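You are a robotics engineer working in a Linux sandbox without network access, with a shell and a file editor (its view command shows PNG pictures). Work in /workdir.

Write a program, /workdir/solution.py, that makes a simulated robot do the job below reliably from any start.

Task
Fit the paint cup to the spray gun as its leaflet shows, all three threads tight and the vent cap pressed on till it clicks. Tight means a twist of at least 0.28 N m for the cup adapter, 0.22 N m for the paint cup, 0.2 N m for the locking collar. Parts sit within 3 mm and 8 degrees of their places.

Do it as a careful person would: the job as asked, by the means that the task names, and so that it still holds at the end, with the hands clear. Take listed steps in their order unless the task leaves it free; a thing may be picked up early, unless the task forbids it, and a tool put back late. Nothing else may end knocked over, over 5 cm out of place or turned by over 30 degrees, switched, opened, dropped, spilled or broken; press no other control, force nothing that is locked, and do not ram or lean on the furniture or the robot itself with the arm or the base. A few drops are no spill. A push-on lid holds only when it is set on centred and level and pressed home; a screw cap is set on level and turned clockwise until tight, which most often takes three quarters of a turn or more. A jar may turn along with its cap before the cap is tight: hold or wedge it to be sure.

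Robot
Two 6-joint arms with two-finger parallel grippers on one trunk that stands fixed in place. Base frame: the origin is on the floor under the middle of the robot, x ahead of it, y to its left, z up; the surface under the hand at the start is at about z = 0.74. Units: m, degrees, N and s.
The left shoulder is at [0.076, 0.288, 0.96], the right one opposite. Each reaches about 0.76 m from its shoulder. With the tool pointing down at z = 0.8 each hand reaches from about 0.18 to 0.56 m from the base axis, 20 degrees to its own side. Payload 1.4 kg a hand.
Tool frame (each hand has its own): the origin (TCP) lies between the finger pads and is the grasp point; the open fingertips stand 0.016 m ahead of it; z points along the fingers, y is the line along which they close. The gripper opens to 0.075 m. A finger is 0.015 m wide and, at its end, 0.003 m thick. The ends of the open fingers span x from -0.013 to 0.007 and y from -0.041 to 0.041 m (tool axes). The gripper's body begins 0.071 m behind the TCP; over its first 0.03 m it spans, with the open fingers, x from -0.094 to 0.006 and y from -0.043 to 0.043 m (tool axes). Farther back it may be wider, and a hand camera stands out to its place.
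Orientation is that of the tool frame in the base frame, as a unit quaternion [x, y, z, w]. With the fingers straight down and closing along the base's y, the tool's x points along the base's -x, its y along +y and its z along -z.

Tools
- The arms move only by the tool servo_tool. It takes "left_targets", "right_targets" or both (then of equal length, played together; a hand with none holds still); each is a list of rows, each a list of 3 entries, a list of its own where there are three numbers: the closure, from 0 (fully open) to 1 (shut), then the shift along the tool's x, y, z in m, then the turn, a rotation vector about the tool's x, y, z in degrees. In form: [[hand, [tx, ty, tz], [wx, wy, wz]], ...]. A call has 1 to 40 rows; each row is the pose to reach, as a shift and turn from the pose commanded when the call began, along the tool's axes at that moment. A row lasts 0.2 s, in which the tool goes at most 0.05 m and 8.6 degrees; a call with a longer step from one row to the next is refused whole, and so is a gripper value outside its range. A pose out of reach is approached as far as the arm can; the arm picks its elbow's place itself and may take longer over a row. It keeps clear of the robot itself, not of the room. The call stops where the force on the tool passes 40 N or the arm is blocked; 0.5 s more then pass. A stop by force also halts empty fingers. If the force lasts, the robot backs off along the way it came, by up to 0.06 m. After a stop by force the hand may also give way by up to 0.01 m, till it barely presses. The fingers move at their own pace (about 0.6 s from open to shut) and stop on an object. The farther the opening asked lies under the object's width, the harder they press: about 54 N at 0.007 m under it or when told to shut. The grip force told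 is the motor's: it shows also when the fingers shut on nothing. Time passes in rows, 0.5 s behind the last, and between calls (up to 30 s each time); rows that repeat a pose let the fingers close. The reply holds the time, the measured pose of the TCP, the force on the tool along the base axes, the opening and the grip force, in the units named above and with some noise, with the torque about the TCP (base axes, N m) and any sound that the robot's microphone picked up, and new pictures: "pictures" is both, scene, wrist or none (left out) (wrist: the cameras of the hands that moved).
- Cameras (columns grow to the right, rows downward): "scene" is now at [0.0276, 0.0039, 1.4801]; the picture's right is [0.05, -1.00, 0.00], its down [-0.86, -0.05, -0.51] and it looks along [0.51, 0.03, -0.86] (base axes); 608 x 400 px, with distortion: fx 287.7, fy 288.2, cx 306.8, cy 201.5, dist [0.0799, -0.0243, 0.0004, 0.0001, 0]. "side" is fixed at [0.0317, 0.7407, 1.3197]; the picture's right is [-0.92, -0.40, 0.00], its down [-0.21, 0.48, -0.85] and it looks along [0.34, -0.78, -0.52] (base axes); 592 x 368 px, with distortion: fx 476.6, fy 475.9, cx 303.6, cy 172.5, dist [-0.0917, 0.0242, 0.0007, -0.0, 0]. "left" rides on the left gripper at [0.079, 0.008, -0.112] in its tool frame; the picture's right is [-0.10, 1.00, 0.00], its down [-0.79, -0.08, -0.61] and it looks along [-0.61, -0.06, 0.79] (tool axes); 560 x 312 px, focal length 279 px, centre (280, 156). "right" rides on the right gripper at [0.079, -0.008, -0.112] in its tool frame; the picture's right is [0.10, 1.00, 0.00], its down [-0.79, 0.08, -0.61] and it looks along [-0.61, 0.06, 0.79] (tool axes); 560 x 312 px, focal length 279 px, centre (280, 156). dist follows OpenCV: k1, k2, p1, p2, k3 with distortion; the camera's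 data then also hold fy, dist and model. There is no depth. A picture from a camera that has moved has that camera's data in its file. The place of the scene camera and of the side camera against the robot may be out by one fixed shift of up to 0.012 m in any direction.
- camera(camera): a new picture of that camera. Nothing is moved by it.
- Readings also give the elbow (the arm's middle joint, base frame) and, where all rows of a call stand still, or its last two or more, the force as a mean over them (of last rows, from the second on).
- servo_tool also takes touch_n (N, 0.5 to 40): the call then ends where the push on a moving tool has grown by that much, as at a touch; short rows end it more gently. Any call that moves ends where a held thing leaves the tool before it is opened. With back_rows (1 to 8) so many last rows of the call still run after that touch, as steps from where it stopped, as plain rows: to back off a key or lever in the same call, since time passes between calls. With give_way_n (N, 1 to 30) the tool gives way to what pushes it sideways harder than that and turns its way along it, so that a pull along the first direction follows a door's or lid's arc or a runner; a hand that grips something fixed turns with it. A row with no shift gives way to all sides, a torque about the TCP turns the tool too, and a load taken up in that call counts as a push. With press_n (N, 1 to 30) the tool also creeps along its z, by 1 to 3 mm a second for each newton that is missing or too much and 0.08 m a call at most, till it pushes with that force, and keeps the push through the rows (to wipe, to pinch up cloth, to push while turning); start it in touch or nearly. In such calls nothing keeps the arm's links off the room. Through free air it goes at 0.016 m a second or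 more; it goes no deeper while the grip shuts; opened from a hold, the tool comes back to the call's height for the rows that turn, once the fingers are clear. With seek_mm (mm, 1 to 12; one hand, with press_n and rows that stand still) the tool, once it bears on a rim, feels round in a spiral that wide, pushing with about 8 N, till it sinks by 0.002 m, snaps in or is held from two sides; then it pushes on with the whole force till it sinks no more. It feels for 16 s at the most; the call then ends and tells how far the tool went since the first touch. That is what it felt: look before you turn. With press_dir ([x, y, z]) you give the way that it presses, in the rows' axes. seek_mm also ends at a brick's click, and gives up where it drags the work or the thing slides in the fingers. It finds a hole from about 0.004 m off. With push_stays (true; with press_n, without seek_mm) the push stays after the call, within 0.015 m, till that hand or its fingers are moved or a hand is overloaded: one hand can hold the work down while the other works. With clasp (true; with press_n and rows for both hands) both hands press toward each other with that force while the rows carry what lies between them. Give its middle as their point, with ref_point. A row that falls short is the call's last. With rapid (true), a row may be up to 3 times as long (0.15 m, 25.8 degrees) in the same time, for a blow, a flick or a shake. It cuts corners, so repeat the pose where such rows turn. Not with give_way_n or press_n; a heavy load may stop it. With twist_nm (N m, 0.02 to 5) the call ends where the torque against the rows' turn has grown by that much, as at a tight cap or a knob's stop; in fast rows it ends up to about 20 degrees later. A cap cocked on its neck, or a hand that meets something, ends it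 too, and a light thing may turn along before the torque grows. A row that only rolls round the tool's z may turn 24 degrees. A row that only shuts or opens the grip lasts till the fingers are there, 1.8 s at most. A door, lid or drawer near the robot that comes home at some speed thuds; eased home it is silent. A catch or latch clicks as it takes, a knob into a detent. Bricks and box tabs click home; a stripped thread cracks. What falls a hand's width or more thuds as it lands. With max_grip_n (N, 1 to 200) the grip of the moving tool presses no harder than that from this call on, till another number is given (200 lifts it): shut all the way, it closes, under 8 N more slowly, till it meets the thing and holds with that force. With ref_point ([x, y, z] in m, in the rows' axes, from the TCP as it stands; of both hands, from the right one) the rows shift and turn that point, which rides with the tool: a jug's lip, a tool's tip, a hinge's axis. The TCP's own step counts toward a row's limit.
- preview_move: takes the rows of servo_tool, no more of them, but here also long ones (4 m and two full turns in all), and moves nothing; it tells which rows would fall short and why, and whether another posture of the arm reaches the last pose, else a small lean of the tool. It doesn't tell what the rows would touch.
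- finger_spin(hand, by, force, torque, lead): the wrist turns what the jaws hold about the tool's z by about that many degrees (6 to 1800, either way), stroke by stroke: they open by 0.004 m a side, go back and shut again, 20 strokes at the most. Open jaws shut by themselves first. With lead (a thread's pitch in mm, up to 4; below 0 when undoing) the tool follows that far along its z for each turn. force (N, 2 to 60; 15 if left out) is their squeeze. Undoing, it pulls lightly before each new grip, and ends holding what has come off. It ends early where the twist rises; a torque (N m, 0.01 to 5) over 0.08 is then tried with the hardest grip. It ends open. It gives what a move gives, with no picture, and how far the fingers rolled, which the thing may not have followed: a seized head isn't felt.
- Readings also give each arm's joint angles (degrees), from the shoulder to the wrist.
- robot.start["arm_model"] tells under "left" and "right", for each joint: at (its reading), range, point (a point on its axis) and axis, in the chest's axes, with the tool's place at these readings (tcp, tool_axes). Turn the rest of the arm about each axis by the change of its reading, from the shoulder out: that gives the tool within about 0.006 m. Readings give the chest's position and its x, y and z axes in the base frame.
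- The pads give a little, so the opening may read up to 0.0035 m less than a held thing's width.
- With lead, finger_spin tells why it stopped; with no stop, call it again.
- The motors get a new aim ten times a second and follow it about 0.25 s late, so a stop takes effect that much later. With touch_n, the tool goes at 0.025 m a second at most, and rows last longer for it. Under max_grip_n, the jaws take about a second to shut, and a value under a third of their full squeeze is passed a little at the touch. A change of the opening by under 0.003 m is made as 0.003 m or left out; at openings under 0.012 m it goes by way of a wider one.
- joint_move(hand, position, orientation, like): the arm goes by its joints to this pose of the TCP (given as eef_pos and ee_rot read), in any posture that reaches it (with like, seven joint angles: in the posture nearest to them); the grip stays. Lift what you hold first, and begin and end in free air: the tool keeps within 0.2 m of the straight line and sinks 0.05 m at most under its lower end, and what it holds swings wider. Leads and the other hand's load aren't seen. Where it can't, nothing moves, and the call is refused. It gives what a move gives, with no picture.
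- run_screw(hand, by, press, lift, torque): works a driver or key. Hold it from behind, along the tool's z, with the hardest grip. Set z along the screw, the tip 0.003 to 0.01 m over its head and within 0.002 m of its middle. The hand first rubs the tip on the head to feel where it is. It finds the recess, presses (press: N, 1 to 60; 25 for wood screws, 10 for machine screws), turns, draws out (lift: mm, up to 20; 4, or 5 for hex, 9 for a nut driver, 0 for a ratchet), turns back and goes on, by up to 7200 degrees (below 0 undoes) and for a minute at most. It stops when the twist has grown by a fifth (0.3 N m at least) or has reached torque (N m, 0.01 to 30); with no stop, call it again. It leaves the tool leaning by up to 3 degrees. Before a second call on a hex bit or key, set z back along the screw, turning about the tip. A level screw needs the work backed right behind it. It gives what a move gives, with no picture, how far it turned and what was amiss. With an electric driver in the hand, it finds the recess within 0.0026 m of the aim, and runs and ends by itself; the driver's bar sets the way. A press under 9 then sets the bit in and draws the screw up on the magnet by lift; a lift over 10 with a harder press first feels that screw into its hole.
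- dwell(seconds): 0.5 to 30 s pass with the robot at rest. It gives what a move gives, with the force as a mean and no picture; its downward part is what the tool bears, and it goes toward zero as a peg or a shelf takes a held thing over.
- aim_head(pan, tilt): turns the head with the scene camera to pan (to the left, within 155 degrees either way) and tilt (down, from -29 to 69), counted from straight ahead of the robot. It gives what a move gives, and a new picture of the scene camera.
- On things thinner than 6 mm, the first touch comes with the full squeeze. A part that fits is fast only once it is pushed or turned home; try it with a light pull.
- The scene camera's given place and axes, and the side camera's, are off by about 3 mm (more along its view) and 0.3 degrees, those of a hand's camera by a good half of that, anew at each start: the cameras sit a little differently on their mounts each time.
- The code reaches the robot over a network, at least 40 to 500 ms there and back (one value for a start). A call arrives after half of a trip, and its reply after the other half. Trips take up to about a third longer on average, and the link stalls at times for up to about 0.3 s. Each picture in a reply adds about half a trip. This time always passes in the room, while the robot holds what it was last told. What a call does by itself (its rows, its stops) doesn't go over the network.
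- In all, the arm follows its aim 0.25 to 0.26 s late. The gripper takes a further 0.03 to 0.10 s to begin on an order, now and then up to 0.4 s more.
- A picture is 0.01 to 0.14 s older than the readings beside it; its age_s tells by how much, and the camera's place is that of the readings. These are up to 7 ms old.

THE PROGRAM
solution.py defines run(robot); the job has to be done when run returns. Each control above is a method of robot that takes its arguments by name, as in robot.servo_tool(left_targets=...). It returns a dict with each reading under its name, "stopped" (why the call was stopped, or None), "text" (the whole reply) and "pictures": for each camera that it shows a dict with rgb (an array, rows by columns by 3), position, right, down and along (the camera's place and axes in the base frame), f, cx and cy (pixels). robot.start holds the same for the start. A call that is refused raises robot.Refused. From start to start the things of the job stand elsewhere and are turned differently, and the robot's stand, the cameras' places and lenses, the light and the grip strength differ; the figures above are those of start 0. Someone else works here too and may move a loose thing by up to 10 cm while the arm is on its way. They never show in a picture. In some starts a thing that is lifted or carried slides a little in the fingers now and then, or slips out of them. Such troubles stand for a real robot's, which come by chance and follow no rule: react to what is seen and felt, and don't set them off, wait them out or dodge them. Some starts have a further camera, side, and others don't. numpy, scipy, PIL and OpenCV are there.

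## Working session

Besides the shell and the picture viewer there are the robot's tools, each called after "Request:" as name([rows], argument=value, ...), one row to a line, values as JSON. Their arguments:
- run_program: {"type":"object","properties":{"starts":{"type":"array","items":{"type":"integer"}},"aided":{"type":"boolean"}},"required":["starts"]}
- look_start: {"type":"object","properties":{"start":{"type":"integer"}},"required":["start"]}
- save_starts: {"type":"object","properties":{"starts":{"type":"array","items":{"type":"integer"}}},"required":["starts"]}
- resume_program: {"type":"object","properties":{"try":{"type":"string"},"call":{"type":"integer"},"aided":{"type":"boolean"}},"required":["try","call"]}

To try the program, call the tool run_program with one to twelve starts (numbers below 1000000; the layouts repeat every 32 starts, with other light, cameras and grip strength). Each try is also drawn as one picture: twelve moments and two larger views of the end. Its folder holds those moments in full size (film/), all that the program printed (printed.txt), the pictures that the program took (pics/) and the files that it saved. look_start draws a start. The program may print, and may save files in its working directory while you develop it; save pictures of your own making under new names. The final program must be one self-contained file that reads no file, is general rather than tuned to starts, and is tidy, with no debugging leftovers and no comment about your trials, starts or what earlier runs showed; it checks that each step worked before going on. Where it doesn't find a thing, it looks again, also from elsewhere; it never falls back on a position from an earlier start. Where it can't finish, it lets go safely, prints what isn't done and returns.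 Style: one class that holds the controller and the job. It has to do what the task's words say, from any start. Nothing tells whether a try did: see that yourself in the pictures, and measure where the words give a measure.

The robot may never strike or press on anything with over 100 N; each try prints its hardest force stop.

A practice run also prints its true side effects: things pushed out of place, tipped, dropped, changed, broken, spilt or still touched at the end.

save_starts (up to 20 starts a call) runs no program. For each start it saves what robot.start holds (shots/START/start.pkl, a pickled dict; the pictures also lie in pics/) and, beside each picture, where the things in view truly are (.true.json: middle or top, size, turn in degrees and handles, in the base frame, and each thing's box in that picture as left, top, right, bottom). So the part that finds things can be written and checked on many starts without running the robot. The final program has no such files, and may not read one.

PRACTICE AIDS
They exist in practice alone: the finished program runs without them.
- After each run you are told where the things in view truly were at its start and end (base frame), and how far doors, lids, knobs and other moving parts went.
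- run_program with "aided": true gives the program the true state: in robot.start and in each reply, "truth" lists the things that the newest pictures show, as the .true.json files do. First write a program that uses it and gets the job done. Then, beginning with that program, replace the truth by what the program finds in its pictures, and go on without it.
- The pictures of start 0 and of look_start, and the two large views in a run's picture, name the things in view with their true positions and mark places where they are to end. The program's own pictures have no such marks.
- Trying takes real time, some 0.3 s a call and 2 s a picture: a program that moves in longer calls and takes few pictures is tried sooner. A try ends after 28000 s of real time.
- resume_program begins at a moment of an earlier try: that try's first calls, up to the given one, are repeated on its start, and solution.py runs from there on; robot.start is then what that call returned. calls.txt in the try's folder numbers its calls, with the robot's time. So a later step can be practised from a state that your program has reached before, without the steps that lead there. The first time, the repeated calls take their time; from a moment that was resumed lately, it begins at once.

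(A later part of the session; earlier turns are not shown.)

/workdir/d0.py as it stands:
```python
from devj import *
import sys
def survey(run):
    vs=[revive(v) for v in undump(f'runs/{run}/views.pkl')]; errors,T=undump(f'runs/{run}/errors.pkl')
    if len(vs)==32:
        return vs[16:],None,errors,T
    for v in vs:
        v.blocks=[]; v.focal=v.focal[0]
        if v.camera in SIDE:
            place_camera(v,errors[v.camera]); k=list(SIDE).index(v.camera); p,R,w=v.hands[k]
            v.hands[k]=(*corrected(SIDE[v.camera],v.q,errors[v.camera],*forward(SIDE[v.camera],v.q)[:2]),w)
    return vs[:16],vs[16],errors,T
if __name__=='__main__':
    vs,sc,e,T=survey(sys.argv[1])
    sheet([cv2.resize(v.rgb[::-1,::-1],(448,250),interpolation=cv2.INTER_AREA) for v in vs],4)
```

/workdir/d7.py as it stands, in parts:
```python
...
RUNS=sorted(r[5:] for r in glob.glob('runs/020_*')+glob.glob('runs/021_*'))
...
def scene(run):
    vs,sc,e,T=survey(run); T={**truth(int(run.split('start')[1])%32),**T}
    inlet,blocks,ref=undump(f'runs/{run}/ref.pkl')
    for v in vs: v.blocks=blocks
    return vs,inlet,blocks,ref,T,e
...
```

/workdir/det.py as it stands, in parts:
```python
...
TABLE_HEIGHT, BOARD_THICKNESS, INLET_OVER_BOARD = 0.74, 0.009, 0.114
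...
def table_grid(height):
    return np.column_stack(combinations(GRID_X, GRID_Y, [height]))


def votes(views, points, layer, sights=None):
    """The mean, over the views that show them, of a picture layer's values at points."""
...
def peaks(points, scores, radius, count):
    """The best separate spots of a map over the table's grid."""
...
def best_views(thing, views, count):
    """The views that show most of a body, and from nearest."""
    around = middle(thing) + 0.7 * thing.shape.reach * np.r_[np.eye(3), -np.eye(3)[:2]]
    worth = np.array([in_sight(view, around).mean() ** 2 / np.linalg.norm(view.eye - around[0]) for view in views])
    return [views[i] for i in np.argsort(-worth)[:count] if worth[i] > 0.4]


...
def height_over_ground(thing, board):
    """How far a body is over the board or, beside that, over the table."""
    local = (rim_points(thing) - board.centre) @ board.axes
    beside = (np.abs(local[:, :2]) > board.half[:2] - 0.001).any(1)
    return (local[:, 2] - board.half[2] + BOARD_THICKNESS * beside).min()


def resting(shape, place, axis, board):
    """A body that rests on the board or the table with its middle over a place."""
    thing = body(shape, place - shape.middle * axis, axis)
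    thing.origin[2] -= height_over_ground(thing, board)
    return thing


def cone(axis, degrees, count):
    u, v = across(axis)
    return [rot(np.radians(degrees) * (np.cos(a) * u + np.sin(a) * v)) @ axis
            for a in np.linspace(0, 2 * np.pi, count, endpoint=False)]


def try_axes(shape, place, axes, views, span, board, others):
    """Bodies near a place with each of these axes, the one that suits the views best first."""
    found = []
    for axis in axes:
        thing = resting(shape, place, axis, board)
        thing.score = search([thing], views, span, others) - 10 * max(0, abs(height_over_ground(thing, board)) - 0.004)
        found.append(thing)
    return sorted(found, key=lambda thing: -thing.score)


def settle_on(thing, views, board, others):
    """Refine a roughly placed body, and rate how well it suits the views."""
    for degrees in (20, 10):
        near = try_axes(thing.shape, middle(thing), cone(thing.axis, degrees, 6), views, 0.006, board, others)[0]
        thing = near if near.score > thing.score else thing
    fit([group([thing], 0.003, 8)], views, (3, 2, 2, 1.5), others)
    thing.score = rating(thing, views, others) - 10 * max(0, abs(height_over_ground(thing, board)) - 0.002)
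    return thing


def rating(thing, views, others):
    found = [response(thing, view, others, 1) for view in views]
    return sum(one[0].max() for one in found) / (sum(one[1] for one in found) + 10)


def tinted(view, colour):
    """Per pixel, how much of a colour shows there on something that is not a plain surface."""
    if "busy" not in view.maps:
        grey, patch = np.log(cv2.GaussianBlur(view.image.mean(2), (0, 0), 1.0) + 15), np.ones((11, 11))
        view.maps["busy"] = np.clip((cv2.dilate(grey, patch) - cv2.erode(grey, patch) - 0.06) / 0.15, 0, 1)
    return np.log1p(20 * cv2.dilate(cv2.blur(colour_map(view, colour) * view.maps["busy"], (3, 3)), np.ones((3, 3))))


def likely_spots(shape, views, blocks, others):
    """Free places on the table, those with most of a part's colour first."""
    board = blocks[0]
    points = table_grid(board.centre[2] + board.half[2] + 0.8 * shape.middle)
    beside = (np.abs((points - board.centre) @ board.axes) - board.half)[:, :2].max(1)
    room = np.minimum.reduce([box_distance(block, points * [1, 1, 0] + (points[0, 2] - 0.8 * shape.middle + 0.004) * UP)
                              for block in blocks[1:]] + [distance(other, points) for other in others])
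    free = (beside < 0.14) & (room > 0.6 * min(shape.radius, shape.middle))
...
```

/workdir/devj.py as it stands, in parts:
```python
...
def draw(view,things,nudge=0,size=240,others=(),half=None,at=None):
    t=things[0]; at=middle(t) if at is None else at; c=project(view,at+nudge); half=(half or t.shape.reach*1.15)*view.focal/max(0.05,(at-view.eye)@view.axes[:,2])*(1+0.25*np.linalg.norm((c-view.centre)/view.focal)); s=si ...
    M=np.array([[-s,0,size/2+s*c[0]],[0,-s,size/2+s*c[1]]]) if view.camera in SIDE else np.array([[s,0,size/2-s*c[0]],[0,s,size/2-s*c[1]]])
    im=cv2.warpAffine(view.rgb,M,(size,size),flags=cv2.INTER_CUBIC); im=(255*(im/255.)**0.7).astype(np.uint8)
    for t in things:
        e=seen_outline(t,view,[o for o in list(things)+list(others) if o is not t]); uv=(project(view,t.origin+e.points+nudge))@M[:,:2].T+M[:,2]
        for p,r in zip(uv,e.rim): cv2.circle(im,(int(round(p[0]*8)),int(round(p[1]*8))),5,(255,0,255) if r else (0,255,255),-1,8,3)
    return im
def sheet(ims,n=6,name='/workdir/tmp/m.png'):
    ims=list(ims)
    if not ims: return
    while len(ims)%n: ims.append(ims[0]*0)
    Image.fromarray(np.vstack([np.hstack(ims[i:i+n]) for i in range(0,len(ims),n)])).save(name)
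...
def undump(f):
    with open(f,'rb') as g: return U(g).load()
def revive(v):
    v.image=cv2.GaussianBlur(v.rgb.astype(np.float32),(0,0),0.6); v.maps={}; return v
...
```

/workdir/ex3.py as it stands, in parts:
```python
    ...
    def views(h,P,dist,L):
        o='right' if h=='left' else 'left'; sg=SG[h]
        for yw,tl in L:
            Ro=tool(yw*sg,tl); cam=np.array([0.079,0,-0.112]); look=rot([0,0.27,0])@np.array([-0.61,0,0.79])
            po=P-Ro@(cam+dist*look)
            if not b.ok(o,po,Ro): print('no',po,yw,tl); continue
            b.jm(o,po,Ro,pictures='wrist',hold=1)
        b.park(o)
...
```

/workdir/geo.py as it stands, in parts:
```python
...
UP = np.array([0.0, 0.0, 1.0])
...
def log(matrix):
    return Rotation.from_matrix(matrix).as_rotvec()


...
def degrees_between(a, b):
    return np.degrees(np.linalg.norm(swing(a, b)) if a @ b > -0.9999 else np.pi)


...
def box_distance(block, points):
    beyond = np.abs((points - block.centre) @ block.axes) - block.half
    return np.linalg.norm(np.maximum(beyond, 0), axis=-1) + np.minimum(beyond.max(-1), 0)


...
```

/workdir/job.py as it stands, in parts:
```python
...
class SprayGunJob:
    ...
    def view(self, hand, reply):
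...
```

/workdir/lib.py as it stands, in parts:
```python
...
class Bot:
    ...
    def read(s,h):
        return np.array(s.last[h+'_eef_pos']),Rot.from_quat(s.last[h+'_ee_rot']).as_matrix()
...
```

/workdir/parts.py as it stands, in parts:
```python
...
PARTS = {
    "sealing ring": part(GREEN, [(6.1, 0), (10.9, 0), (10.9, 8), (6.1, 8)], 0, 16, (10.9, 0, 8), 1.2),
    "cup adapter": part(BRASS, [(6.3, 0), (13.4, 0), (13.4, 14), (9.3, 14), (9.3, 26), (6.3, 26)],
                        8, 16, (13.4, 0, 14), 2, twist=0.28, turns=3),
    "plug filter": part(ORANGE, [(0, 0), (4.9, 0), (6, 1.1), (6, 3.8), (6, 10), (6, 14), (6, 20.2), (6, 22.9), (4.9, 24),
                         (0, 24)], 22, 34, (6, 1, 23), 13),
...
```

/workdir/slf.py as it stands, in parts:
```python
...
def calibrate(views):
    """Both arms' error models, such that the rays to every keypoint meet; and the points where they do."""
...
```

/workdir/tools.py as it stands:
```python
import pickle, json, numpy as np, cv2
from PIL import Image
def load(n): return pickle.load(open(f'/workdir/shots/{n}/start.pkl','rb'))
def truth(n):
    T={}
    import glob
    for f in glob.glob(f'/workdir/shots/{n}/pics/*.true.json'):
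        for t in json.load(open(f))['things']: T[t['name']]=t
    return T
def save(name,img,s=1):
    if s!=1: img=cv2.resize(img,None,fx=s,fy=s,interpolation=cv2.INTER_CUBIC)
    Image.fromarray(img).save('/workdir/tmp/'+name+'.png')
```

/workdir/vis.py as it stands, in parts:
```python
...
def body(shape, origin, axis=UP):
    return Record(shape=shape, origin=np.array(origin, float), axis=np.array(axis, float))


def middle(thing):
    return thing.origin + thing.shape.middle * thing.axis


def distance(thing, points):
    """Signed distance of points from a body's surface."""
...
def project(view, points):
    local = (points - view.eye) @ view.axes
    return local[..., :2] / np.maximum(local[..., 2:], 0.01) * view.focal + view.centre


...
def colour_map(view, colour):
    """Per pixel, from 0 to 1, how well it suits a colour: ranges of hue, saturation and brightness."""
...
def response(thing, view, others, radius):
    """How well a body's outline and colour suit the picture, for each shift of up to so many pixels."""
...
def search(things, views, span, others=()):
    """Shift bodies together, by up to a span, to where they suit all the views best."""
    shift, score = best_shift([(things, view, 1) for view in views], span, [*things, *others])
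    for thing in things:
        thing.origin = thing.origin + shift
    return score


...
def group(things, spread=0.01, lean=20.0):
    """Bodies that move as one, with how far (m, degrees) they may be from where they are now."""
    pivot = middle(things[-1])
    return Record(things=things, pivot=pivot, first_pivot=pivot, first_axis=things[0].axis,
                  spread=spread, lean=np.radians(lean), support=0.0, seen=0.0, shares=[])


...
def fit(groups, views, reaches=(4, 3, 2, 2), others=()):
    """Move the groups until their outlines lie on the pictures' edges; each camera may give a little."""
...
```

View /workdir/start0/pics/000_scene.png

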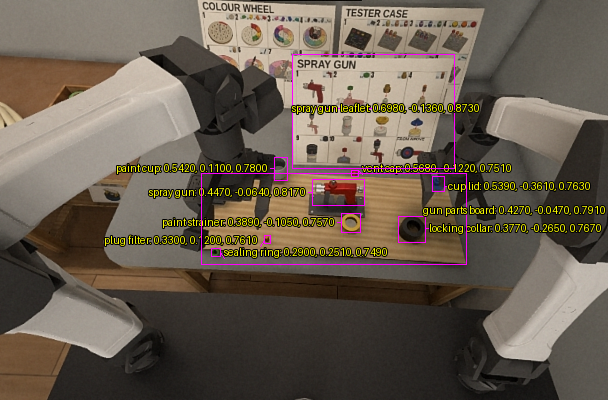

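```bash
cd /workdir && cat d2.py d5.py d6.py t5.py t9.py; cat build.sh; python3 - <<'E'
from tools import *
import numpy as np
for n in range(32):
    T=truth(n); g=np.array(T['spray gun']['centre'])
    s=f"{n:2d} gun({g[0]:.2f},{g[1]:+.2f}) "
    for k in ["sealing ring","cup adapter","plug filter","paint cup","cup liner","paint strainer","cup lid","locking collar","vent cap"]:
        if k in T:
            t=T[k]; c=(np.array(t['centre'])-g)*100
            s+=f"{k.split()[-1][:3]}({c[0]:.0f},{c[1]:.0f}){'/%d'%t['tilt'] if t['tilt']>3 else ''} "
    print(s)
E
```

```text
from det import *
from d0 import *
def room(vs,pts):
    inlet,sup=find_inlet(vs); heading=find_heading(vs,inlet); foot=inlet.origin-INLET_OVER_BOARD*UP; axes=about(2,heading)
    board=box((*BOARD_LOW,-0.05),(*BOARD_HIGH,0),foot,axes)
    blocks=[board,box((-0.019,-0.083,0),(0.019,0.051,0.106),foot,axes),box((-0.042,-0.095,0),(0.042,0.06,0.008),foot,axes),find_leaflet(pts,foot)]
    return inlet,sup,heading,blocks
if __name__=='__main__':
  for n in range(100,112):
    run=f'020_start{n}'; vs,sc,e,T=survey(run); pts=calibrate(vs)[1]; g=np.array(T['spray gun']['centre']); t=time.time()
    inlet,sup,heading,blocks=room(vs,pts); dump((inlet,blocks),f'runs/{run}/room.pkl'); L=blocks[-1]; lt=T['spray gun leaflet']; lb=leaflet_block(lt)
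    foot=lambda b:b.centre-b.axes@(b.half*[1,0,0])-b.axes[:,2]*((b.centre-b.axes@(b.half*[1,0,0]))[2]-0.74)/b.axes[2,2]
    print(n,(inlet.origin-g)*1000,'%.2f'%sup,'head %.1f'%np.degrees(heading),'leaf',(foot(L)-foot(lb))*1000,'half %.3f'%L.half[1],'lean %.1f'%np.degrees(np.arcsin(-L.axes[2,0])),'yaw %.1f'%(np.degrees(np.arctan2(L.axes[1,0],L.axes[0,0]))-90-lt['yaw']),'%.1fs'%(time.time()-t))
from det import *
from d0 import *
for n in map(int,sys.argv[1:]):
    run=f'020_start{n}'; vs,sc,e,T=survey(run); inlet,blocks=undump(f'runs/{run}/room.pkl'); g=np.array(T['spray gun']['centre']); off=inlet.origin-g-[0,0.017,0.046]
    for v in vs: v.blocks=blocks
    t0=time.time(); res={}
    for k,kit in PARTS.items():
        L=[]; find_part(kit.shape,vs,blocks,[],L); c=np.array(T[k]['centre'])+off; res[k]=L
        ok=[i for i,l in enumerate(L) if np.linalg.norm(middle(l[2])-c)<0.008]; bad=[i for i,l in enumerate(L) if np.linalg.norm(middle(l[2])-c)>0.03]
        i=max(ok,key=lambda i:L[i][2].score,default=None); b=max(bad,key=lambda i:L[i][2].score)
        print(n,k[-7:],'--' if i is None else f'#{i} {L[i][1]:.2f} {L[i][2].score:.2f} e{np.linalg.norm(middle(L[i][2])-c)*1000:.1f} tilt {degrees_between(L[i][2].axis,UP):.0f}/{T[k]["tilt"]}','| false %.2f %.2f'%(max(L[j][1] for j in bad),L[b][2].score))
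    print('%.0fs'%(time.time()-t0),flush=True)
from det import *
from d0 import *
ims=[]
for n,k in ((101,'paint cup'),(103,'paint cup'),(105,'plug filter'),(107,'cup liner')):
    run=f'020_start{n}'; vs,sc,e,T=survey(run); inlet,blocks=undump(f'runs/{run}/room.pkl'); g=np.array(T['spray gun']['centre']); off=inlet.origin-g-[0,0.017,0.046]
    for v in vs: v.blocks=blocks
    sh=PARTS[k].shape; c=np.array(T[k]['centre'])+off; near=best_views(body(sh,c-sh.middle*UP),vs,6)
    tried=try_axes(sh,c,[UP,*cone(UP,25,6),*cone(UP,70,24),*cone(UP,90,24),*cone(UP,110,24)],near,0.008,blocks[0],[])
    b=settle_on(tried[0],near,blocks[0],[]); print(n,k,[round(t.score,2) for t in tried[:6]],'%.2f'%b.score,(middle(b)-c)*1000,degrees_between(b.axis,UP),height_over_ground(b,blocks[0])*1000,T[k])
    row=[draw(v,[b],half=b.shape.reach*1.4,size=280) for v in near]; ims+=row+[row[0]*0]*(6-len(row))
sheet(ims,6)
from devj import *
from tools import load,truth
class R:
    def __init__(s,n): s.start=load(n)
def offline(n):
    j=SprayGunJob(R(n)); T=truth(n); g=T['spray gun']['centre']; j.set_gun(body(BOSS,[g[0],g[1]+0.0168,0.863]),0); j.blocks.append(leaflet_block(T.get('spray gun leaflet',dict(centre=[g[0]+0.25,g[1],0],yaw=-90)))); j.T=T; return j
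if __name__=='__main__':
  seen=set()
  for n in range(32):
    j=offline(n); g=tuple(j.T['spray gun']['centre'][:2])
    if g in seen: continue
    seen.add(g); out=[]
    for k in PARTS:
        if PARTS[k].twist: t=time.time(); p=j.plan_turning(k); out.append(f'{p.hand[0]} p{p.pitch} arc{p.arc} lv{p.level*1000:.0f}')
        j.stack.append(j.seat(k))
    print(n,g,out,'%.1fs'%(time.time()-t))
from devj import *
import sys,glob
class R:
    def __init__(s,start): s.start=start
def at(run,cp,n=None):
    calls=pickle.load(open(f'runs/{run}/calls.pkl','rb')); c=calls[-1] if n is None else calls[n-1]
    j=SprayGunJob(R(c[2])); d,extra=undump(f'runs/{run}/cp{cp}.pkl'); vars(j).update(d); j.aim=c[3]; j.reply=c[2]; j.note=lambda *a:None; j.show=lambda *a:None
    return j,extra,calls
if __name__=='__main__':
    j,ex,calls=at('018_start4',84); name='cup adapter'; j.held['left']=None; rise=0.0025
    kit=PARTS[name]; plan=j.plan_turning(name); hand=plan.hand; print(plan)
    place, axes = poses_round(j.seat(name, rise), plan.first, plan.pitch, plan.level)
    shift = j.back_off(hand, place, axes, j.width(hand)); goal=j.solve(hand,place+shift,axes)
    print(shift,np.degrees(goal),np.degrees(j.joints(hand)),j.slack(hand,goal),j.slack(hand,j.joints(hand)))
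    print(j.clearance(hand,np.array([j.joints(hand),goal]),j.width(hand)),j.body_clearance(hand,np.array([j.joints(hand),goal]),j.width(hand)),j.body_clearance(hand,np.array([j.joints(hand),goal]),j.width(hand),False))
    print(j.route(hand,goal,j.width(hand)) is not None)
    print(np.degrees(j.errors[hand][:6]))
#!/bin/bash
# usage: build.sh a.py b.py ... -> solution.py
cat "$@" | grep -v '^from \(kin\|cal\|lib\|vis\|tools\|geo\|job\|parts\|world\|det\|slf\|devj\) import' > /workdir/solution.py
python3 -m py_compile /workdir/solution.py
 0 gun(0.45,-0.06) rin(-16,32)/33 ada(9,33) fil(-12,18) cup(10,17) lin(1,34) str(-6,-4) lid(9,-30) col(-7,-20) cap(12,-6)/31 
 1 gun(0.35,+0.09) rin(-8,35) ada(11,17) fil(1,25) cup(7,1) lin(-8,10) str(-15,-4) lid(11,-9) col(-12,-26) cap(-12,-19) 
 2 gun(0.50,+0.04) rin(-14,24) ada(-13,19) fil(0,30) cup(14,-15)/90 lin(10,30) str(-2,-24) lid(-11,-26) col(-11,4) cap(-2,-31) 
 3 gun(0.40,-0.01) rin(-16,34)/30 ada(10,10) fil(3,17) cup(-0,32) lin(-16,2)/20 str(-14,17) lid(-11,-12) col(11,-3) cap(-2,-25) 
 4 gun(0.40,+0.04) rin(7,13) ada(-0,11) fil(-11,5) cup(-15,-1) lin(-6,32) str(10,-23) lid(-7,-13) col(10,-14) cap(6,-31) 
 5 gun(0.50,+0.09) rin(-3,12) ada(-7,27) fil(3,34) cup(15,-2)/70 lin(-3,38)/17 str(7,-34)/21 lid(8,-12) col(-8,-2) cap(-7,-18) 
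 6 gun(0.40,-0.01) rin(-5,-9) ada(-11,22) fil(-1,38) cup(-12,35) lin(-2,18) str(-16,13)/25 lid(-12,-34)/25 col(-10,-2) cap(10,-20) 
 7 gun(0.40,+0.04) rin(-13,6) ada(-8,-1) fil(-0,36) cup(17,15)/90 lin(0,22) str(11,-32) lid(-12,-32) col(3,-13) cap(3,-37)/180 
 8 gun(0.40,-0.01) rin(-5,34) ada(10,19) fil(-11,31) cup(-11,5) lin(-16,18)/18 str(4,-34)/21 lid(10,-13) col(-16,-18)/13 cap(-7,-9) 
 9 gun(0.40,-0.01) rin(3,38) ada(8,29) fil(13,14)/90 cup(-10,5) lin(-7,16) str(-16,-31)/23 lid(-7,-30) col(8,-33) cap(-6,-7) 
10 gun(0.40,+0.09) rin(-10,1) ada(-4,32) fil(-1,24) cup(-15,28) lin(13,18)/15 str(-9,-9) lid(-11,-20) col(6,2) cap(-6,5) 
11 gun(0.50,-0.01) rin(-0,23) ada(-5,29) fil(-7,35) cup(-4,-14) lin(12,-0)/21 str(-6,7) lid(12,-31)/23 col(-15,8) cap(-4,-28) 
12 gun(0.55,+0.04) rin(-15,-7) ada(13,21)/21 fil(-4,26) cup(-4,34) lin(9,-1) str(-7,-33) lid(-14,-22) col(-11,4) cap(-1,-25) 
13 gun(0.45,+0.09) rin(-15,24) ada(-1,36) fil(4,32) cup(-6,23) lin(-14,12) str(-11,-2) lid(-16,-22)/23 col(10,8) cap(7,-11) 
14 gun(0.40,-0.06) rin(12,18)/37 ada(-16,-10)/23 fil(-15,21) cup(-14,36) lin(5,14) str(-12,-23) lid(8,-28) col(-8,-12) cap(-6,-32) 
15 gun(0.50,+0.09) rin(8,-7) ada(-7,16) fil(-16,24) cup(7,11) lin(-9,29) str(10,-25) lid(-8,-3) col(-13,-31) cap(8,5) 
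16 gun(0.40,+0.09) rin(8,26) ada(-9,32) fil(5,5) cup(-7,19) lin(9,11) str(-12,1) lid(-14,-7) col(-16,-15)/18 cap(-16,-22) 
17 gun(0.45,-0.01) rin(-1,10) ada(10,21) fil(4,6) cup(-8,-10) lin(-8,8) str(10,-0) lid(6,-24) col(9,-15) cap(-16,-5) 
18 gun(0.50,-0.01) rin(-13,-1) ada(11,9) fil(2,18) cup(-15,24) lin(-5,14) str(-14,-33) lid(-16,-25)/21 col(7,-11) cap(6,-2) 
19 gun(0.40,+0.04) rin(12,-7)/32 ada(-12,29) fil(-6,4) cup(10,19) lin(-9,16) str(-16,-7)/25 lid(12,-20)/21 col(-4,-33) cap(-8,-10) 
20 gun(0.45,-0.06) rin(3,24) ada(-11,9) fil(-6,17) cup(8,4) lin(-16,35)/20 str(0,-30) lid(-15,-7) col(10,-20) cap(-2,-22) 
21 gun(0.55,-0.01) rin(-12,-5) ada(-10,-0) fil(-4,35) cup(2,-14) lin(-11,26) str(7,-3) lid(-5,-27) col(6,-30) cap(-3,-35)/90 
22 gun(0.45,+0.09) rin(8,-9) ada(3,35) fil(-5,13) cup(-14,32) lin(-13,-2) str(-10,8) lid(-6,-12) col(-17,-10)/13 cap(6,5) 
23 gun(0.45,+0.04) rin(10,-2) ada(4,12) fil(-7,9) cup(-7,-7) lin(-5,31) str(6,-25) lid(-3,-30) col(-14,-6) cap(-11,-37)/180 
24 gun(0.35,+0.09) rin(4,20) ada(-14,-6) fil(-12,3) cup(11,19) lin(-13,15) str(-13,-29) lid(4,-22) col(12,-6)/13 cap(6,-0) 
25 gun(0.60,-0.01) rin(-16,5) ada(-12,17) fil(-12,9) cup(-10,-0) lin(-16,34)/20 str(-2,12) lid(-8,-8) col(8,-4) cap(-12,-31) 
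26 gun(0.40,+0.04) rin(8,5) ada(4,12) fil(-3,22) cup(-11,43)/60 lin(13,19)/15 str(-3,14) lid(-5,-23) col(-14,-31) cap(-19,-5)/180 
27 gun(0.45,+0.09) rin(-9,8) ada(-4,30) fil(-11,18) cup(15,-9)/90 lin(11,12) str(-16,-14)/19 lid(-8,1) col(-12,-33) cap(-9,-21) 
28 gun(0.50,-0.01) rin(-16,32)/37 ada(-4,33) fil(2,35) cup(16,-14)/90 lin(-8,0) str(9,-5) lid(-15,-25) col(9,-29) cap(2,-21) 
29 gun(0.50,-0.01) rin(-5,-13) ada(-14,17) fil(-13,10) cup(18,30)/90 lin(-11,0) str(-9,-20) lid(10,-1) col(-2,-32) cap(5,-33) 
30 gun(0.40,+0.09) rin(-12,15) ada(-4,33) fil(12,28) cup(9,15) lin(-12,35) str(12,-28)/18 lid(-13,-21) col(9,-14) cap(6,-22) 
31 gun(0.40,+0.04) rin(1,-10) ada(-4,-10) fil(-13,36) cup(9,4) lin(2,19) str(-12,-6) lid(-5,-30) col(-11,11) cap(8,-6) 
```

```bash
cd /workdir && cat > d8.py <<'E'
from d7 import *
for run in RUNS:
    vs,inlet,blocks,ref,T,e=scene(run)
    pts=undump(f'runs/{run}/points.pkl') if os.path.exists(f'runs/{run}/points.pkl') else calibrate(vs)[1]
    b=blocks[0]; loc=(pts-b.centre)@b.axes; loc[:,2]-=b.half[2]
    on=(np.abs(loc[:,:2])<b.half[:2]-0.01).all(1)&(np.abs(loc[:,2])<0.008); L=loc[on]
    A=np.c_[np.ones(len(L)),L[:,:2]]; w=np.ones(len(L))
    for s in (0.004,0.002,0.001,0.001):
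        p=np.linalg.lstsq(A*w[:,None],L[:,2]*w,rcond=None)[0]; w=1/(1+((L[:,2]-A@p)/s)**2)
    hs=[]
    for k,t in ref.items():
        if T[k]['tilt']==0 and t.score>0.55:
            l=(middle(t)-b.centre)@b.axes; hs.append((l[1],height_over_ground(t,b),height_over_ground(t,b)-p@[1,l[0],l[1]]))
    hs=np.array(sorted(hs))
    print(run[9:],len(L),'z0 %.1f tx %.2f ty %.2f mad %.1f'%(p[0]*1000,*np.degrees(p[1:]),np.median(np.abs(L[:,2]-A@p))*1000),'h',hs[:,1]*1000,'res %.1f'%(np.abs(hs[:,2]).max()*1000),flush=True)
E
OMP_NUM_THREADS=1 python3 d8.py
```

```text
100 191 z0 -0.2 tx -0.30 ty -0.17 mad 2.8 h [-1.3 -0.3 -0.7  0.3  1.2  0.7 -1.  -0.9  0.2] res 1.6
101 458 z0 -0.2 tx -0.92 ty -0.12 mad 2.5 h [ 0.7 -2.7 -1.1 -1.5 -2.1] res 2.2
102 151 z0 1.0 tx -0.97 ty -0.05 mad 2.6 h [-2.1  0.9  1.3  0.2  2.7 -0.8] res 1.3
103 90 z0 0.3 tx -0.72 ty 0.20 mad 3.0 h [-0.4  1.8 -1.4  0.4  1.9] res 2.0
104 105 z0 1.2 tx -1.94 ty 0.02 mad 2.3 h [-2.4  1.7  0.7 -1.1  2.7  1.8] res 3.7
105 166 z0 0.6 tx -1.09 ty 0.20 mad 2.8 h [-3.  -0.4  0.4  0.4 -0.3 -2.9 -2.2] res 3.0
106 233 z0 1.6 tx -1.24 ty 0.09 mad 2.8 h [ 1.9  1.4  0.1 -1.5 -0.  -0.4  2.7 -0.5] res 3.3
107 424 z0 -0.3 tx -0.56 ty 0.08 mad 3.0 h [-1.1 -0.1 -1.1  0.7  0.  -0.   0.5] res 1.2
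108 327 z0 0.2 tx -0.85 ty 0.05 mad 2.5 h [0.3 0.5 2.  2.5 1.7 0.9 1.6] res 0.8
109 271 z0 -0.3 tx -1.33 ty -0.09 mad 2.4 h [-2.   1.  -3.   2.2  0.5  0.7 -3.  -1.6] res 1.6
110 136 z0 0.1 tx -0.52 ty -0.48 mad 2.2 h [-0.7 -2.6  1.  -0.7 -1.8  1.4] res 4.3
111 489 z0 -0.5 tx -0.62 ty -0.19 mad 2.4 h [ 0.3 -2.4 -1.6  0.  -1.7  0.   0.7 -0.6] res 1.5
128 163 z0 0.3 tx -1.25 ty 0.24 mad 2.7 h [-1.7  0.   0.7 -1.   0.8 -1.8 -0.7] res 2.2
130 198 z0 0.7 tx -0.99 ty -0.09 mad 2.5 h [ 0.2  1.9  0.6  0.6  0.9  0.5 -2.6 -1.6] res 2.0
131 221 z0 0.2 tx -0.43 ty 0.05 mad 2.8 h [-1.5  0.6 -2.2 -1.   1.9 -1. ] res 1.5
146 249 z0 -0.7 tx -0.18 ty 0.11 mad 2.7 h [-1.7 -3.1  0.8 -1.9 -0.8 -0.9  2.4] res 2.3
149 329 z0 0.7 tx -0.04 ty 0.10 mad 2.9 h [-1.2  1.1 -0.2  2.1 -0.   1.9  1.6] res 1.4
151 220 z0 0.6 tx -0.75 ty -0.11 mad 2.4 h [ 1.3 -0.6  1.7  2.8 -1.7  0.6 -1.6 -1.1] res 1.6
154 187 z0 0.7 tx -0.66 ty 0.03 mad 2.9 h [ 1.7 -0.1 -2.5 -1.  -0.7 -1.2] res 2.1
155 252 z0 -0.3 tx -0.51 ty 0.15 mad 3.1 h [ 0.8 -0.9 -0.4 -0.4 -2.4  0.5 -0.1] res 1.3
156 281 z0 0.2 tx -0.38 ty -0.00 mad 2.5 h [-3.2  0.6 -1.5 -2.7  0.1 -1.3 -2.6] res 2.8
157 285 z0 -0.6 tx -1.07 ty -0.32 mad 2.7 h [-2.2 -1.2  0.3 -0.8  0.8  0.8  0.8] res 2.5
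```

```bash
cd /workdir && cat > d9.py <<'E'
from d7 import *
ims=[]
for run,k in (('020_start101','paint cup'),('020_start103','paint cup'),('021_start130','paint cup'),('021_start154','paint cup'),('021_start155','paint cup'),('021_start156','paint cup'),('021_start157','paint cup'),('020_start105','plug filter')):
    vs,inlet,blocks,ref,T,e=scene(run); b=ref[k]; near=best_views(b,vs,3)
    print(run,'%.2f'%b.score,len(best_views(b,vs,16)),b.axis*100,(middle(b)-inlet.origin)*1000)
    row=[draw(v,[b],half=b.shape.reach*1.7,size=220) for v in near]; ims+=row+[row[0]*0]*(3-len(row))
sheet(ims,6)
E
OMP_NUM_THREADS=1 python3 d9.py
```

```text
020_start101 0.52 6 [94.1 -0.2 33.7] [149.7 -35.5 -99.3]
020_start103 0.52 6 [ 99.1 -13.   -1. ] [ 162.8  135.2 -100.3]
021_start130 0.42 6 [ 92.5 -38.1  -0.4] [ 138.6 -167.4  -98.2]
021_start154 0.40 4 [25.9 83.  49.4] [-116.7  407.9  -94.7]
021_start155 0.50 10 [ 95.  -31.2  -1.2] [ 151.3 -106.  -101.1]
021_start156 0.41 7 [100.   -0.3  -1.6] [ 163.5 -155.  -100.3]
021_start157 0.43 7 [99.7  7.8 -1.5] [ 175.3  283.1 -102.3]
020_start105 0.38 8 [92.2 38.8  1.5] [ 125.3  120.7 -118.3]
```

View /workdir/tmp/m.png

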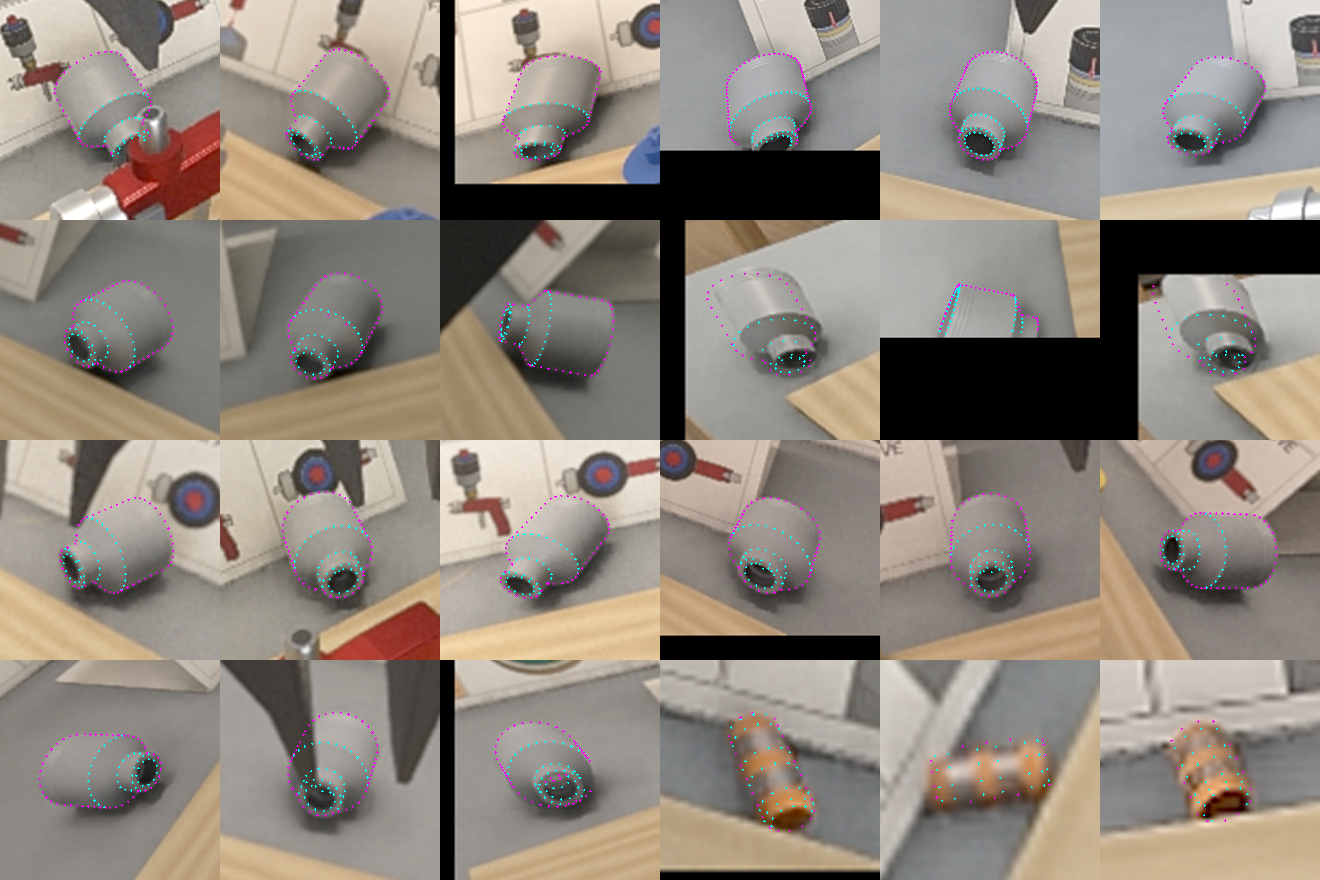

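```bash
cd /workdir && cat > d10.py <<'E'
from d7 import *
ims=[]
def raw(v,b,size=200,k=1.3):
    at=middle(b); c=project(v,at); half=b.shape.reach*k*v.focal/((at-v.eye)@v.axes[:,2]); s=size/2/half
    M=np.array([[-s,0,size/2+s*c[0]],[0,-s,size/2+s*c[1]]]); return cv2.warpAffine(v.rgb,M,(size,size),flags=cv2.INTER_CUBIC)
if __name__=='__main__':
    vs,inlet,blocks,ref,T,e=scene('020_start105'); b=ref['plug filter']; ims+=[raw(v,b) for v in best_views(b,vs,6)]
    for run in ('020_start100','020_start106','021_start157'):
        vs,inlet,blocks,ref,T,e=scene(run); b=ref['plug filter']; ims+=[raw(v,b) for v in best_views(b,vs,2)]
    vs=[revive(v) for v in undump('runs/019_start31/views.pkl')]
    vv=[v for v in vs if any(t is not None and t.shape is PARTS['plug filter'].shape for t in v.held.values())]
    for v in vv[:3]:
        b=[t for t in v.held.values() if t][0]; v.focal=np.ravel(v.focal)[0]; ims.append(raw(v,b))
    vs,inlet,blocks,ref,T,e=scene('020_start103'); b=ref['vent cap']; ims+=[raw(v,b) for v in best_views(b,vs,3)]
    sheet(ims,6)
E
OMP_NUM_THREADS=1 python3 d10.py
```

```text
(no output)
```

View /workdir/tmp/m.png

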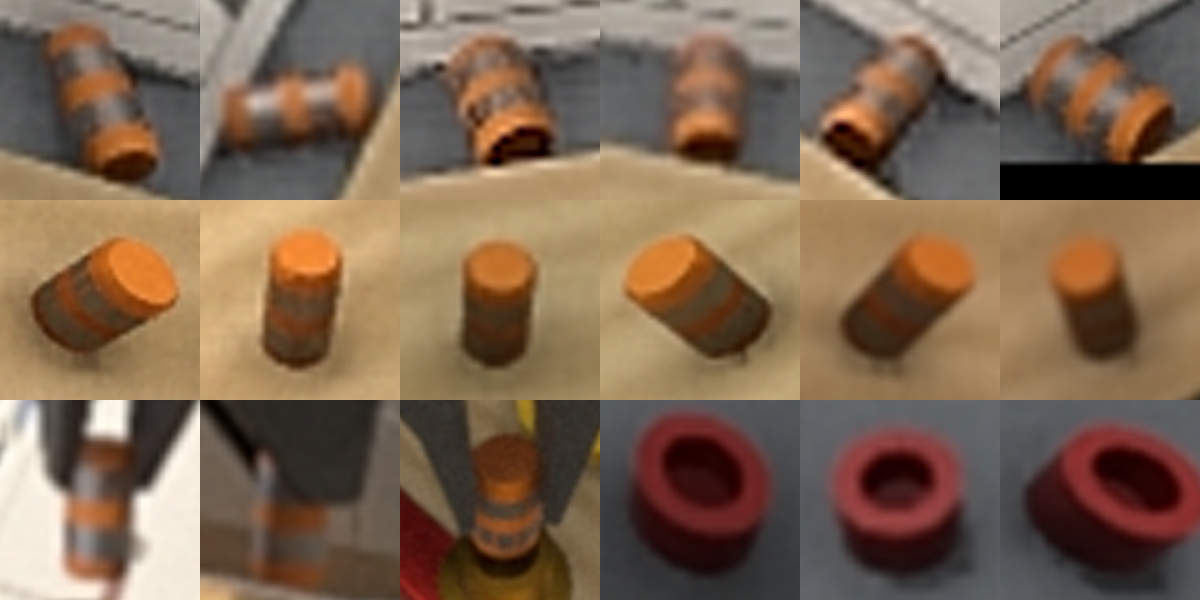

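```bash
cd /workdir && cp det.py old/det_a.py && python3 - <<'E'
s=open('det.py').read()
i=s.index('def try_axes')
s=s[:i]+'''def try_axes(shape, place, axes, views, span, board, others):
    """Bodies near a place with each of these axes, the one that suits the views best first."""
    found = []
    for axis in axes:
        thing = resting(shape, place, axis, board)
        thing.score = search([thing], views, span, others) - 10 * max(0, abs(height_over_ground(thing, board)) - 0.006)
        found.append(thing)
    return sorted(found, key=lambda thing: -thing.score)


def settle_on(thing, views, board, others):
    """Refine a roughly placed body, and rate how well it suits the views."""
    for degrees in (0, 16, 9, 5):
        axes = cone(thing.axis, degrees, 6 if degrees else 1)
        near = try_axes(thing.shape, middle(thing), axes, views, 0.006, board, others)[0]
        thing = near if not degrees or near.score > thing.score else thing
    fit([group([thing], 0.003, 8)], views, (3, 2, 2, 1.5), others)
    thing.score = rating(thing, views, others) - 10 * max(0, abs(height_over_ground(thing, board)) - 0.004)
    return thing


def rating(thing, views, others):
    found = [response(thing, view, others, 1) for view in views]
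    return sum(one[0].max() for one in found) / (sum(one[1] for one in found) + 10)


def tinted(view, colour):
    """Per pixel, how much of a colour shows there on something that is not a plain surface."""
    if "busy" not in view.maps:
        grey, patch = np.log(cv2.GaussianBlur(view.image.mean(2), (0, 0), 1.0) + 15), np.ones((11, 11))
        view.maps["busy"] = np.clip((cv2.dilate(grey, patch) - cv2.erode(grey, patch) - 0.06) / 0.15, 0, 1)
    return np.log1p(20 * cv2.dilate(cv2.blur(colour_map(view, colour) * view.maps["busy"], (3, 3)), np.ones((3, 3))))


def likely_spots(shape, views, blocks, others):
    """Free places on the table, those with most of a part's colour first."""
    board = blocks[0]
    points = table_grid(board.centre[2] + board.half[2] + 0.004)
    beside = (np.abs((points - board.centre) @ board.axes) - board.half)[:, :2].max(1)
    room = np.minimum.reduce([box_distance(block, points) for block in blocks[1:]]
                             + [distance(other, points) for other in others])
    free = (beside < 0.14) & (room > 0.6 * min(shape.radius, shape.middle))
    points[:, 2] += 0.8 * shape.middle - 0.004 - BOARD_THICKNESS * np.clip(0.5 + beside / 0.03, 0, 1)
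    scores = np.zeros(len(points))
    scores[free] = votes(views, points[free], lambda view: tinted(view, shape.colour)) * (1 - 2 * np.maximum(beside[free], 0))
    return peaks(points, scores, shape.radius, 40)
'''
open('det.py','w').write(s)
E
cat > d11.py <<'E'
from d7 import *
for run in RUNS:
    vs,inlet,blocks,ref,T,e=scene(run); out=[]
    for k,kit in PARTS.items():
        others=[t for n,t in ref.items() if n!=k] if k in('paint cup','cup liner') else []
        S=np.array(likely_spots(kit.shape,vs,blocks,others)); d=np.linalg.norm((S-middle(ref[k]))[:,:2],axis=1); ok=np.flatnonzero(d<0.008+0.45*kit.shape.reach)
        i=ok[0] if len(ok) else d.argmin(); out.append(f"{k.split()[-1][:3]} {'' if len(ok) else '!'}{i}:{d[i]*1000:.0f}")
    print(run[9:],' | '.join(out),flush=True)
E
OMP_NUM_THREADS=1 python3 d11.py
```

```text
100 rin 0:1 | ada 0:3 | fil 0:1 | cup 0:14 | lin 17:18 | str 0:5 | lid 0:2 | col 0:3 | cap 0:3
101 rin 0:2 | ada 2:1 | fil 0:2 | cup 1:15 | lin 3:16 | str 0:4 | lid 0:4 | col 0:5 | cap 0:2
102 rin 0:1 | ada 0:2 | fil 0:4 | cup !17:68 | lin 6:5 | str 0:2 | lid 0:4 | col 0:3 | cap 0:0
103 rin 0:2 | ada 1:1 | fil 0:6 | cup 2:13 | lin 11:3 | str 0:3 | lid 0:2 | col 0:2 | cap 0:2
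104 rin 0:3 | ada 0:1 | fil 0:2 | cup 11:7 | lin 12:14 | str 0:5 | lid 0:1 | col 0:12 | cap 0:1
105 rin 0:2 | ada 0:3 | fil 0:12 | cup 7:3 | lin 2:7 | str 0:14 | lid 0:2 | col 0:8 | cap 0:0
106 rin 0:1 | ada 0:3 | fil 0:2 | cup 5:5 | lin 0:11 | str 0:13 | lid 0:1 | col 0:16 | cap 0:3
107 rin 0:2 | ada 0:1 | fil 0:2 | cup 5:4 | lin 2:7 | str 0:9 | lid 0:9 | col 0:5 | cap 0:2
108 rin 0:1 | ada 2:4 | fil 0:2 | cup 3:21 | lin !14:27 | str 0:16 | lid 0:2 | col 0:0 | cap 0:2
109 rin 0:4 | ada 2:2 | fil 0:3 | cup 15:10 | lin 26:10 | str 0:18 | lid 0:5 | col 1:9 | cap 0:1
110 rin 0:1 | ada 0:5 | fil 0:2 | cup 6:7 | lin 0:4 | str 0:14 | lid 0:4 | col 0:3 | cap 0:2
111 rin 0:2 | ada 0:2 | fil 0:6 | cup 2:22 | lin 16:14 | str 0:5 | lid 0:3 | col 0:9 | cap 0:11
128 rin 0:2 | ada 0:3 | fil 0:1 | cup 1:11 | lin 5:15 | str 0:11 | lid 0:1 | col 0:2 | cap 0:1
130 rin 0:3 | ada 2:4 | fil 0:1 | cup 0:25 | lin 5:17 | str 0:12 | lid 0:2 | col 0:2 | cap 0:2
131 rin 0:6 | ada 0:4 | fil 0:4 | cup 25:13 | lin 25:10 | str 0:8 | lid 0:2 | col 0:12 | cap 0:3
146 rin 0:2 | ada 1:3 | fil 0:2 | cup 0:9 | lin 3:5 | str 0:18 | lid 0:2 | col 1:1 | cap !11:77
149 rin 0:2 | ada 0:3 | fil 0:2 | cup 1:4 | lin 6:8 | str !0:21 | lid 0:1 | col 0:2 | cap 0:3
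151 rin 0:4 | ada 2:1 | fil 0:3 | cup 18:5 | lin 18:6 | str 0:14 | lid 0:4 | col 0:17 | cap 0:2
154 rin 0:3 | ada 1:3 | fil 0:2 | cup !13:28 | lin 0:5 | str 0:13 | lid 0:2 | col 0:4 | cap 0:1
155 rin 0:1 | ada 2:1 | fil 0:3 | cup 13:20 | lin 2:22 | str 0:5 | lid 0:2 | col 0:6 | cap 0:1
156 rin 0:2 | ada 2:0 | fil 0:2 | cup 2:21 | lin 12:5 | str !2:22 | lid 0:2 | col 0:6 | cap 0:1
157 rin 0:2 | ada 0:2 | fil 0:4 | cup 6:16 | lin 22:15 | str 0:15 | lid 0:17 | col 0:9 | cap 0:6
```

```bash
cd /workdir && python3 - <<'E'
s=open('det.py').read()
s=s.replace('''    found = []
    while len(found) < count and scores.max() > 0:
        found.append(points[scores.argmax()])
        scores[np.linalg.norm(points - found[-1], axis=1) < 1.5 * radius + 0.006] = 0
''','''    found, least = [], 0.2 * scores.max()
    while len(found) < count and scores.max() > least:
        found.append(points[scores.argmax()])
        scores[np.linalg.norm(points - found[-1], axis=1) < radius + 0.007] = 0
''')
s=s.replace("return peaks(points, scores, shape.radius, 40)","return peaks(points, scores, shape.radius, 70)")
s+='''

def find_part(shape, spots, views, board, others, sure=0.55):
    """The best pose for a part near one of the spots: standing, leaning, lying or upside down; or None."""
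    leaning, count = cone(UP, 24, 5), int(8 + shape.reach / 0.0025)
    fallen = [-UP, *cone(UP, 90, count), *cone(UP, 62, count * 2 // 3)]
    found, span = [], 0.007 + 0.5 * shape.reach
    for axes, some in (([UP, -UP, *leaning], spots[:3]), ([UP], spots[3:]), (fallen, spots[:4]),
                       (leaning, spots[3:40]), (fallen, spots[4:30])):
        tried = []
        for spot in some:
            near = best_views(body(shape, spot - shape.middle * UP), views, 3)
            tried += try_axes(shape, spot, axes, near, span, board, others)[:2] if len(near) > 1 else []
        for thing in sorted(tried, key=lambda thing: -thing.score)[:4]:
            near = best_views(thing, views, 5)
            found += [settle_on(thing, near, board, others)] if len(near) > 1 else []
        if any(thing.score > sure for thing in found):
            break
    return found
'''
open('det.py','w').write(s)
E
cat > d12.py <<'E'
from d7 import *
ORDER=['locking collar','cup lid','paint strainer','sealing ring','vent cap','cup adapter','plug filter','cup liner','paint cup']
for run in RUNS[int(sys.argv[1])::2]:
    vs,inlet,blocks,ref,T,e=scene(run); out=[]; got={}; t0=time.time(); off=inlet.origin-np.array(T['spray gun']['centre'])-[0,0.017,0.046]
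    for k in ORDER:
        sh=PARTS[k].shape; others=list(got.values()); t1=time.time(); c=np.array(T[k]['centre'])+off
        F=find_part(sh,likely_spots(sh,vs,blocks,others),vs,blocks[0],others)
        if not F: out.append(k.split()[-1][:3]+' none'); continue
        b=max(F,key=lambda t:t.score); d=np.linalg.norm(middle(b)-c); bad=max([t.score for t in F if np.linalg.norm(middle(t)-c)>0.025],default=0)
        if b.score>0.4: got[k]=b
        tilt=degrees_between(b.axis,UP); te=min(abs(tilt-T[k]['tilt']),abs(180-tilt-T[k]['tilt']) if k in('sealing ring','plug filter') else 999)
        out.append(f"{k.split()[-1][:3]} {b.score:.2f}"+(f'/{bad:.2f}' if bad>0.3 else '')+(f' !!{d*1000:.0f}mm' if d>0.006 else '')+(f' !t{tilt:.0f}/{T[k]["tilt"]}' if te>6 else '')+(f' {time.time()-t1:.0f}s' if time.time()-t1>8 else ''))
    print(run[9:],' | '.join(out),'%.0fs'%(time.time()-t0),flush=True)
E
export OMP_NUM_THREADS=1; python3 d12.py 0 > tmp/a0 2>&1 & python3 d12.py 1 > tmp/a1 2>&1; wait; sort tmp/a0 tmp/a1
```

```text
100 col 0.84 | lid 0.79 | str 0.87 | rin 0.80 | cap 0.86 | ada 0.72 | fil 0.76 | lin 0.62/0.33 | cup 0.64 20s
101 col 0.70 | lid 0.74 | str 0.82 | rin 0.81 | cap 0.74 | ada 0.73 | fil 0.52 !t7/0 14s | lin 0.61 | cup 0.51 27s 57s
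102 col 0.69 | lid 0.64 | str 0.88 | rin 0.84 | cap 0.82 | ada 0.70 | fil 0.56 | lin 0.68 | cup 0.50/0.50 !!276mm !t92/0 32s 49s
103 col 0.78 | lid 0.68 | str 0.92 | rin 0.81 | cap 0.94 | ada 0.66 | fil 0.50/0.45 10s | lin 0.56 | cup 0.53/0.50 29s 55s
104 col 0.72 | lid 0.76 | str 0.80 | rin 0.86 | cap 0.86 | ada 0.71 | fil 0.72 | lin 0.70/0.31 | cup 0.55/0.47 29s 47s
105 col 0.84 | lid 0.77 | str 0.77 | rin 0.77 | cap 0.84 | ada 0.72 | fil 0.71/0.71 !!156mm !t6/90 | lin 0.69 | cup 0.70 19s
106 col 0.80 | lid 0.72 | str 0.81 | rin 0.86 | cap 0.82 | ada 0.72 | fil 0.70 | lin 0.73 | cup 0.62/0.32 18s
107 col 0.80 | lid 0.64 | str 0.87 | rin 0.84 | cap 0.82 | ada 0.76 | fil 0.71 | lin 0.54/0.37 23s | cup 0.70 41s
108 col 0.82 | lid 0.77 | str 0.89 | rin 0.85 | cap 0.81 | ada 0.46/0.31 !!7mm !t38/21 12s | fil 0.72 | lin 0.40/0.40 !!47mm !t34/0 23s | cup 0.63 49s
109 col 0.76 | lid 0.76 | str 0.80 | rin 0.72 !t6/0 | cap 0.79 | ada 0.62 | fil 0.62 | lin 0.64/0.30 | cup 0.65 22s
110 col 0.77/0.31 | lid 0.76 | str 0.87 | rin 0.59 | cap 0.77 | ada 0.65 | fil 0.60 | lin 0.79/0.35 | cup 0.51/0.43 30s 44s
111 col 0.76 | lid 0.77 | str 0.88 | rin 0.70 | cap 0.30/0.30 !!190mm !t16/0 | ada 0.73 | fil 0.56 | lin 0.63 | cup 0.62 29s
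128 col 0.75 | lid 0.71 | str 0.76 | rin 0.82 | cap 0.65 | ada 0.62 | fil 0.69 | lin 0.73/0.31 | cup 0.58 25s
130 col 0.70 | lid 0.77 | str 0.84 | rin 0.75 | cap 0.74 | ada 0.75 | fil 0.71 | lin 0.63 | cup 0.44/0.32 28s 44s
131 col 0.70 | lid 0.65 | str 0.71 | rin 0.69 | cap 0.82 | ada 0.67 | fil 0.57 | lin 0.63 | cup 0.49/0.36 31s 51s
146 col 0.77 | lid 0.73 | str 0.88 | rin 0.86 | cap 0.32/0.32 !!147mm !t43/0 | ada 0.58 | fil 0.61 | lin 0.74/0.31 | cup 0.70 26s
149 col 0.82 | lid 0.75 | str 0.14 !!34mm !t87/0 | rin 0.86 | cap 0.57 !t29/90 | ada 0.73 | fil 0.66 | lin 0.74/0.32 | cup 0.68 24s
151 col 0.65 | lid 0.66 | str 0.84 | rin 0.76 | cap 0.83 !!7mm | ada 0.68 | fil 0.62 | lin 0.57 | cup 0.57 25s
154 col 0.71 | lid 0.78 | str 0.79 | rin 0.76 | cap 0.85 | ada 0.64 | fil 0.76 | lin 0.69 | cup 0.47/0.47 !!403mm !t92/60 30s 46s
155 col 0.72 | lid 0.75 | str 0.90 | rin 0.81 | cap 0.79 | ada 0.64 | fil 0.70 | lin 0.61 | cup 0.50/0.33 30s 45s
156 col 0.77 | lid 0.71 | str 0.64 | rin 0.83 | cap 0.78 | ada 0.74 | fil 0.69/0.32 | lin 0.70 | cup 0.41 27s 45s
157 col 0.76 | lid 0.30 | str 0.79 | rin 0.65 | cap 0.75 | ada 0.65 | fil 0.69 | lin 0.64/0.37 | cup 0.44 27s 49s
```

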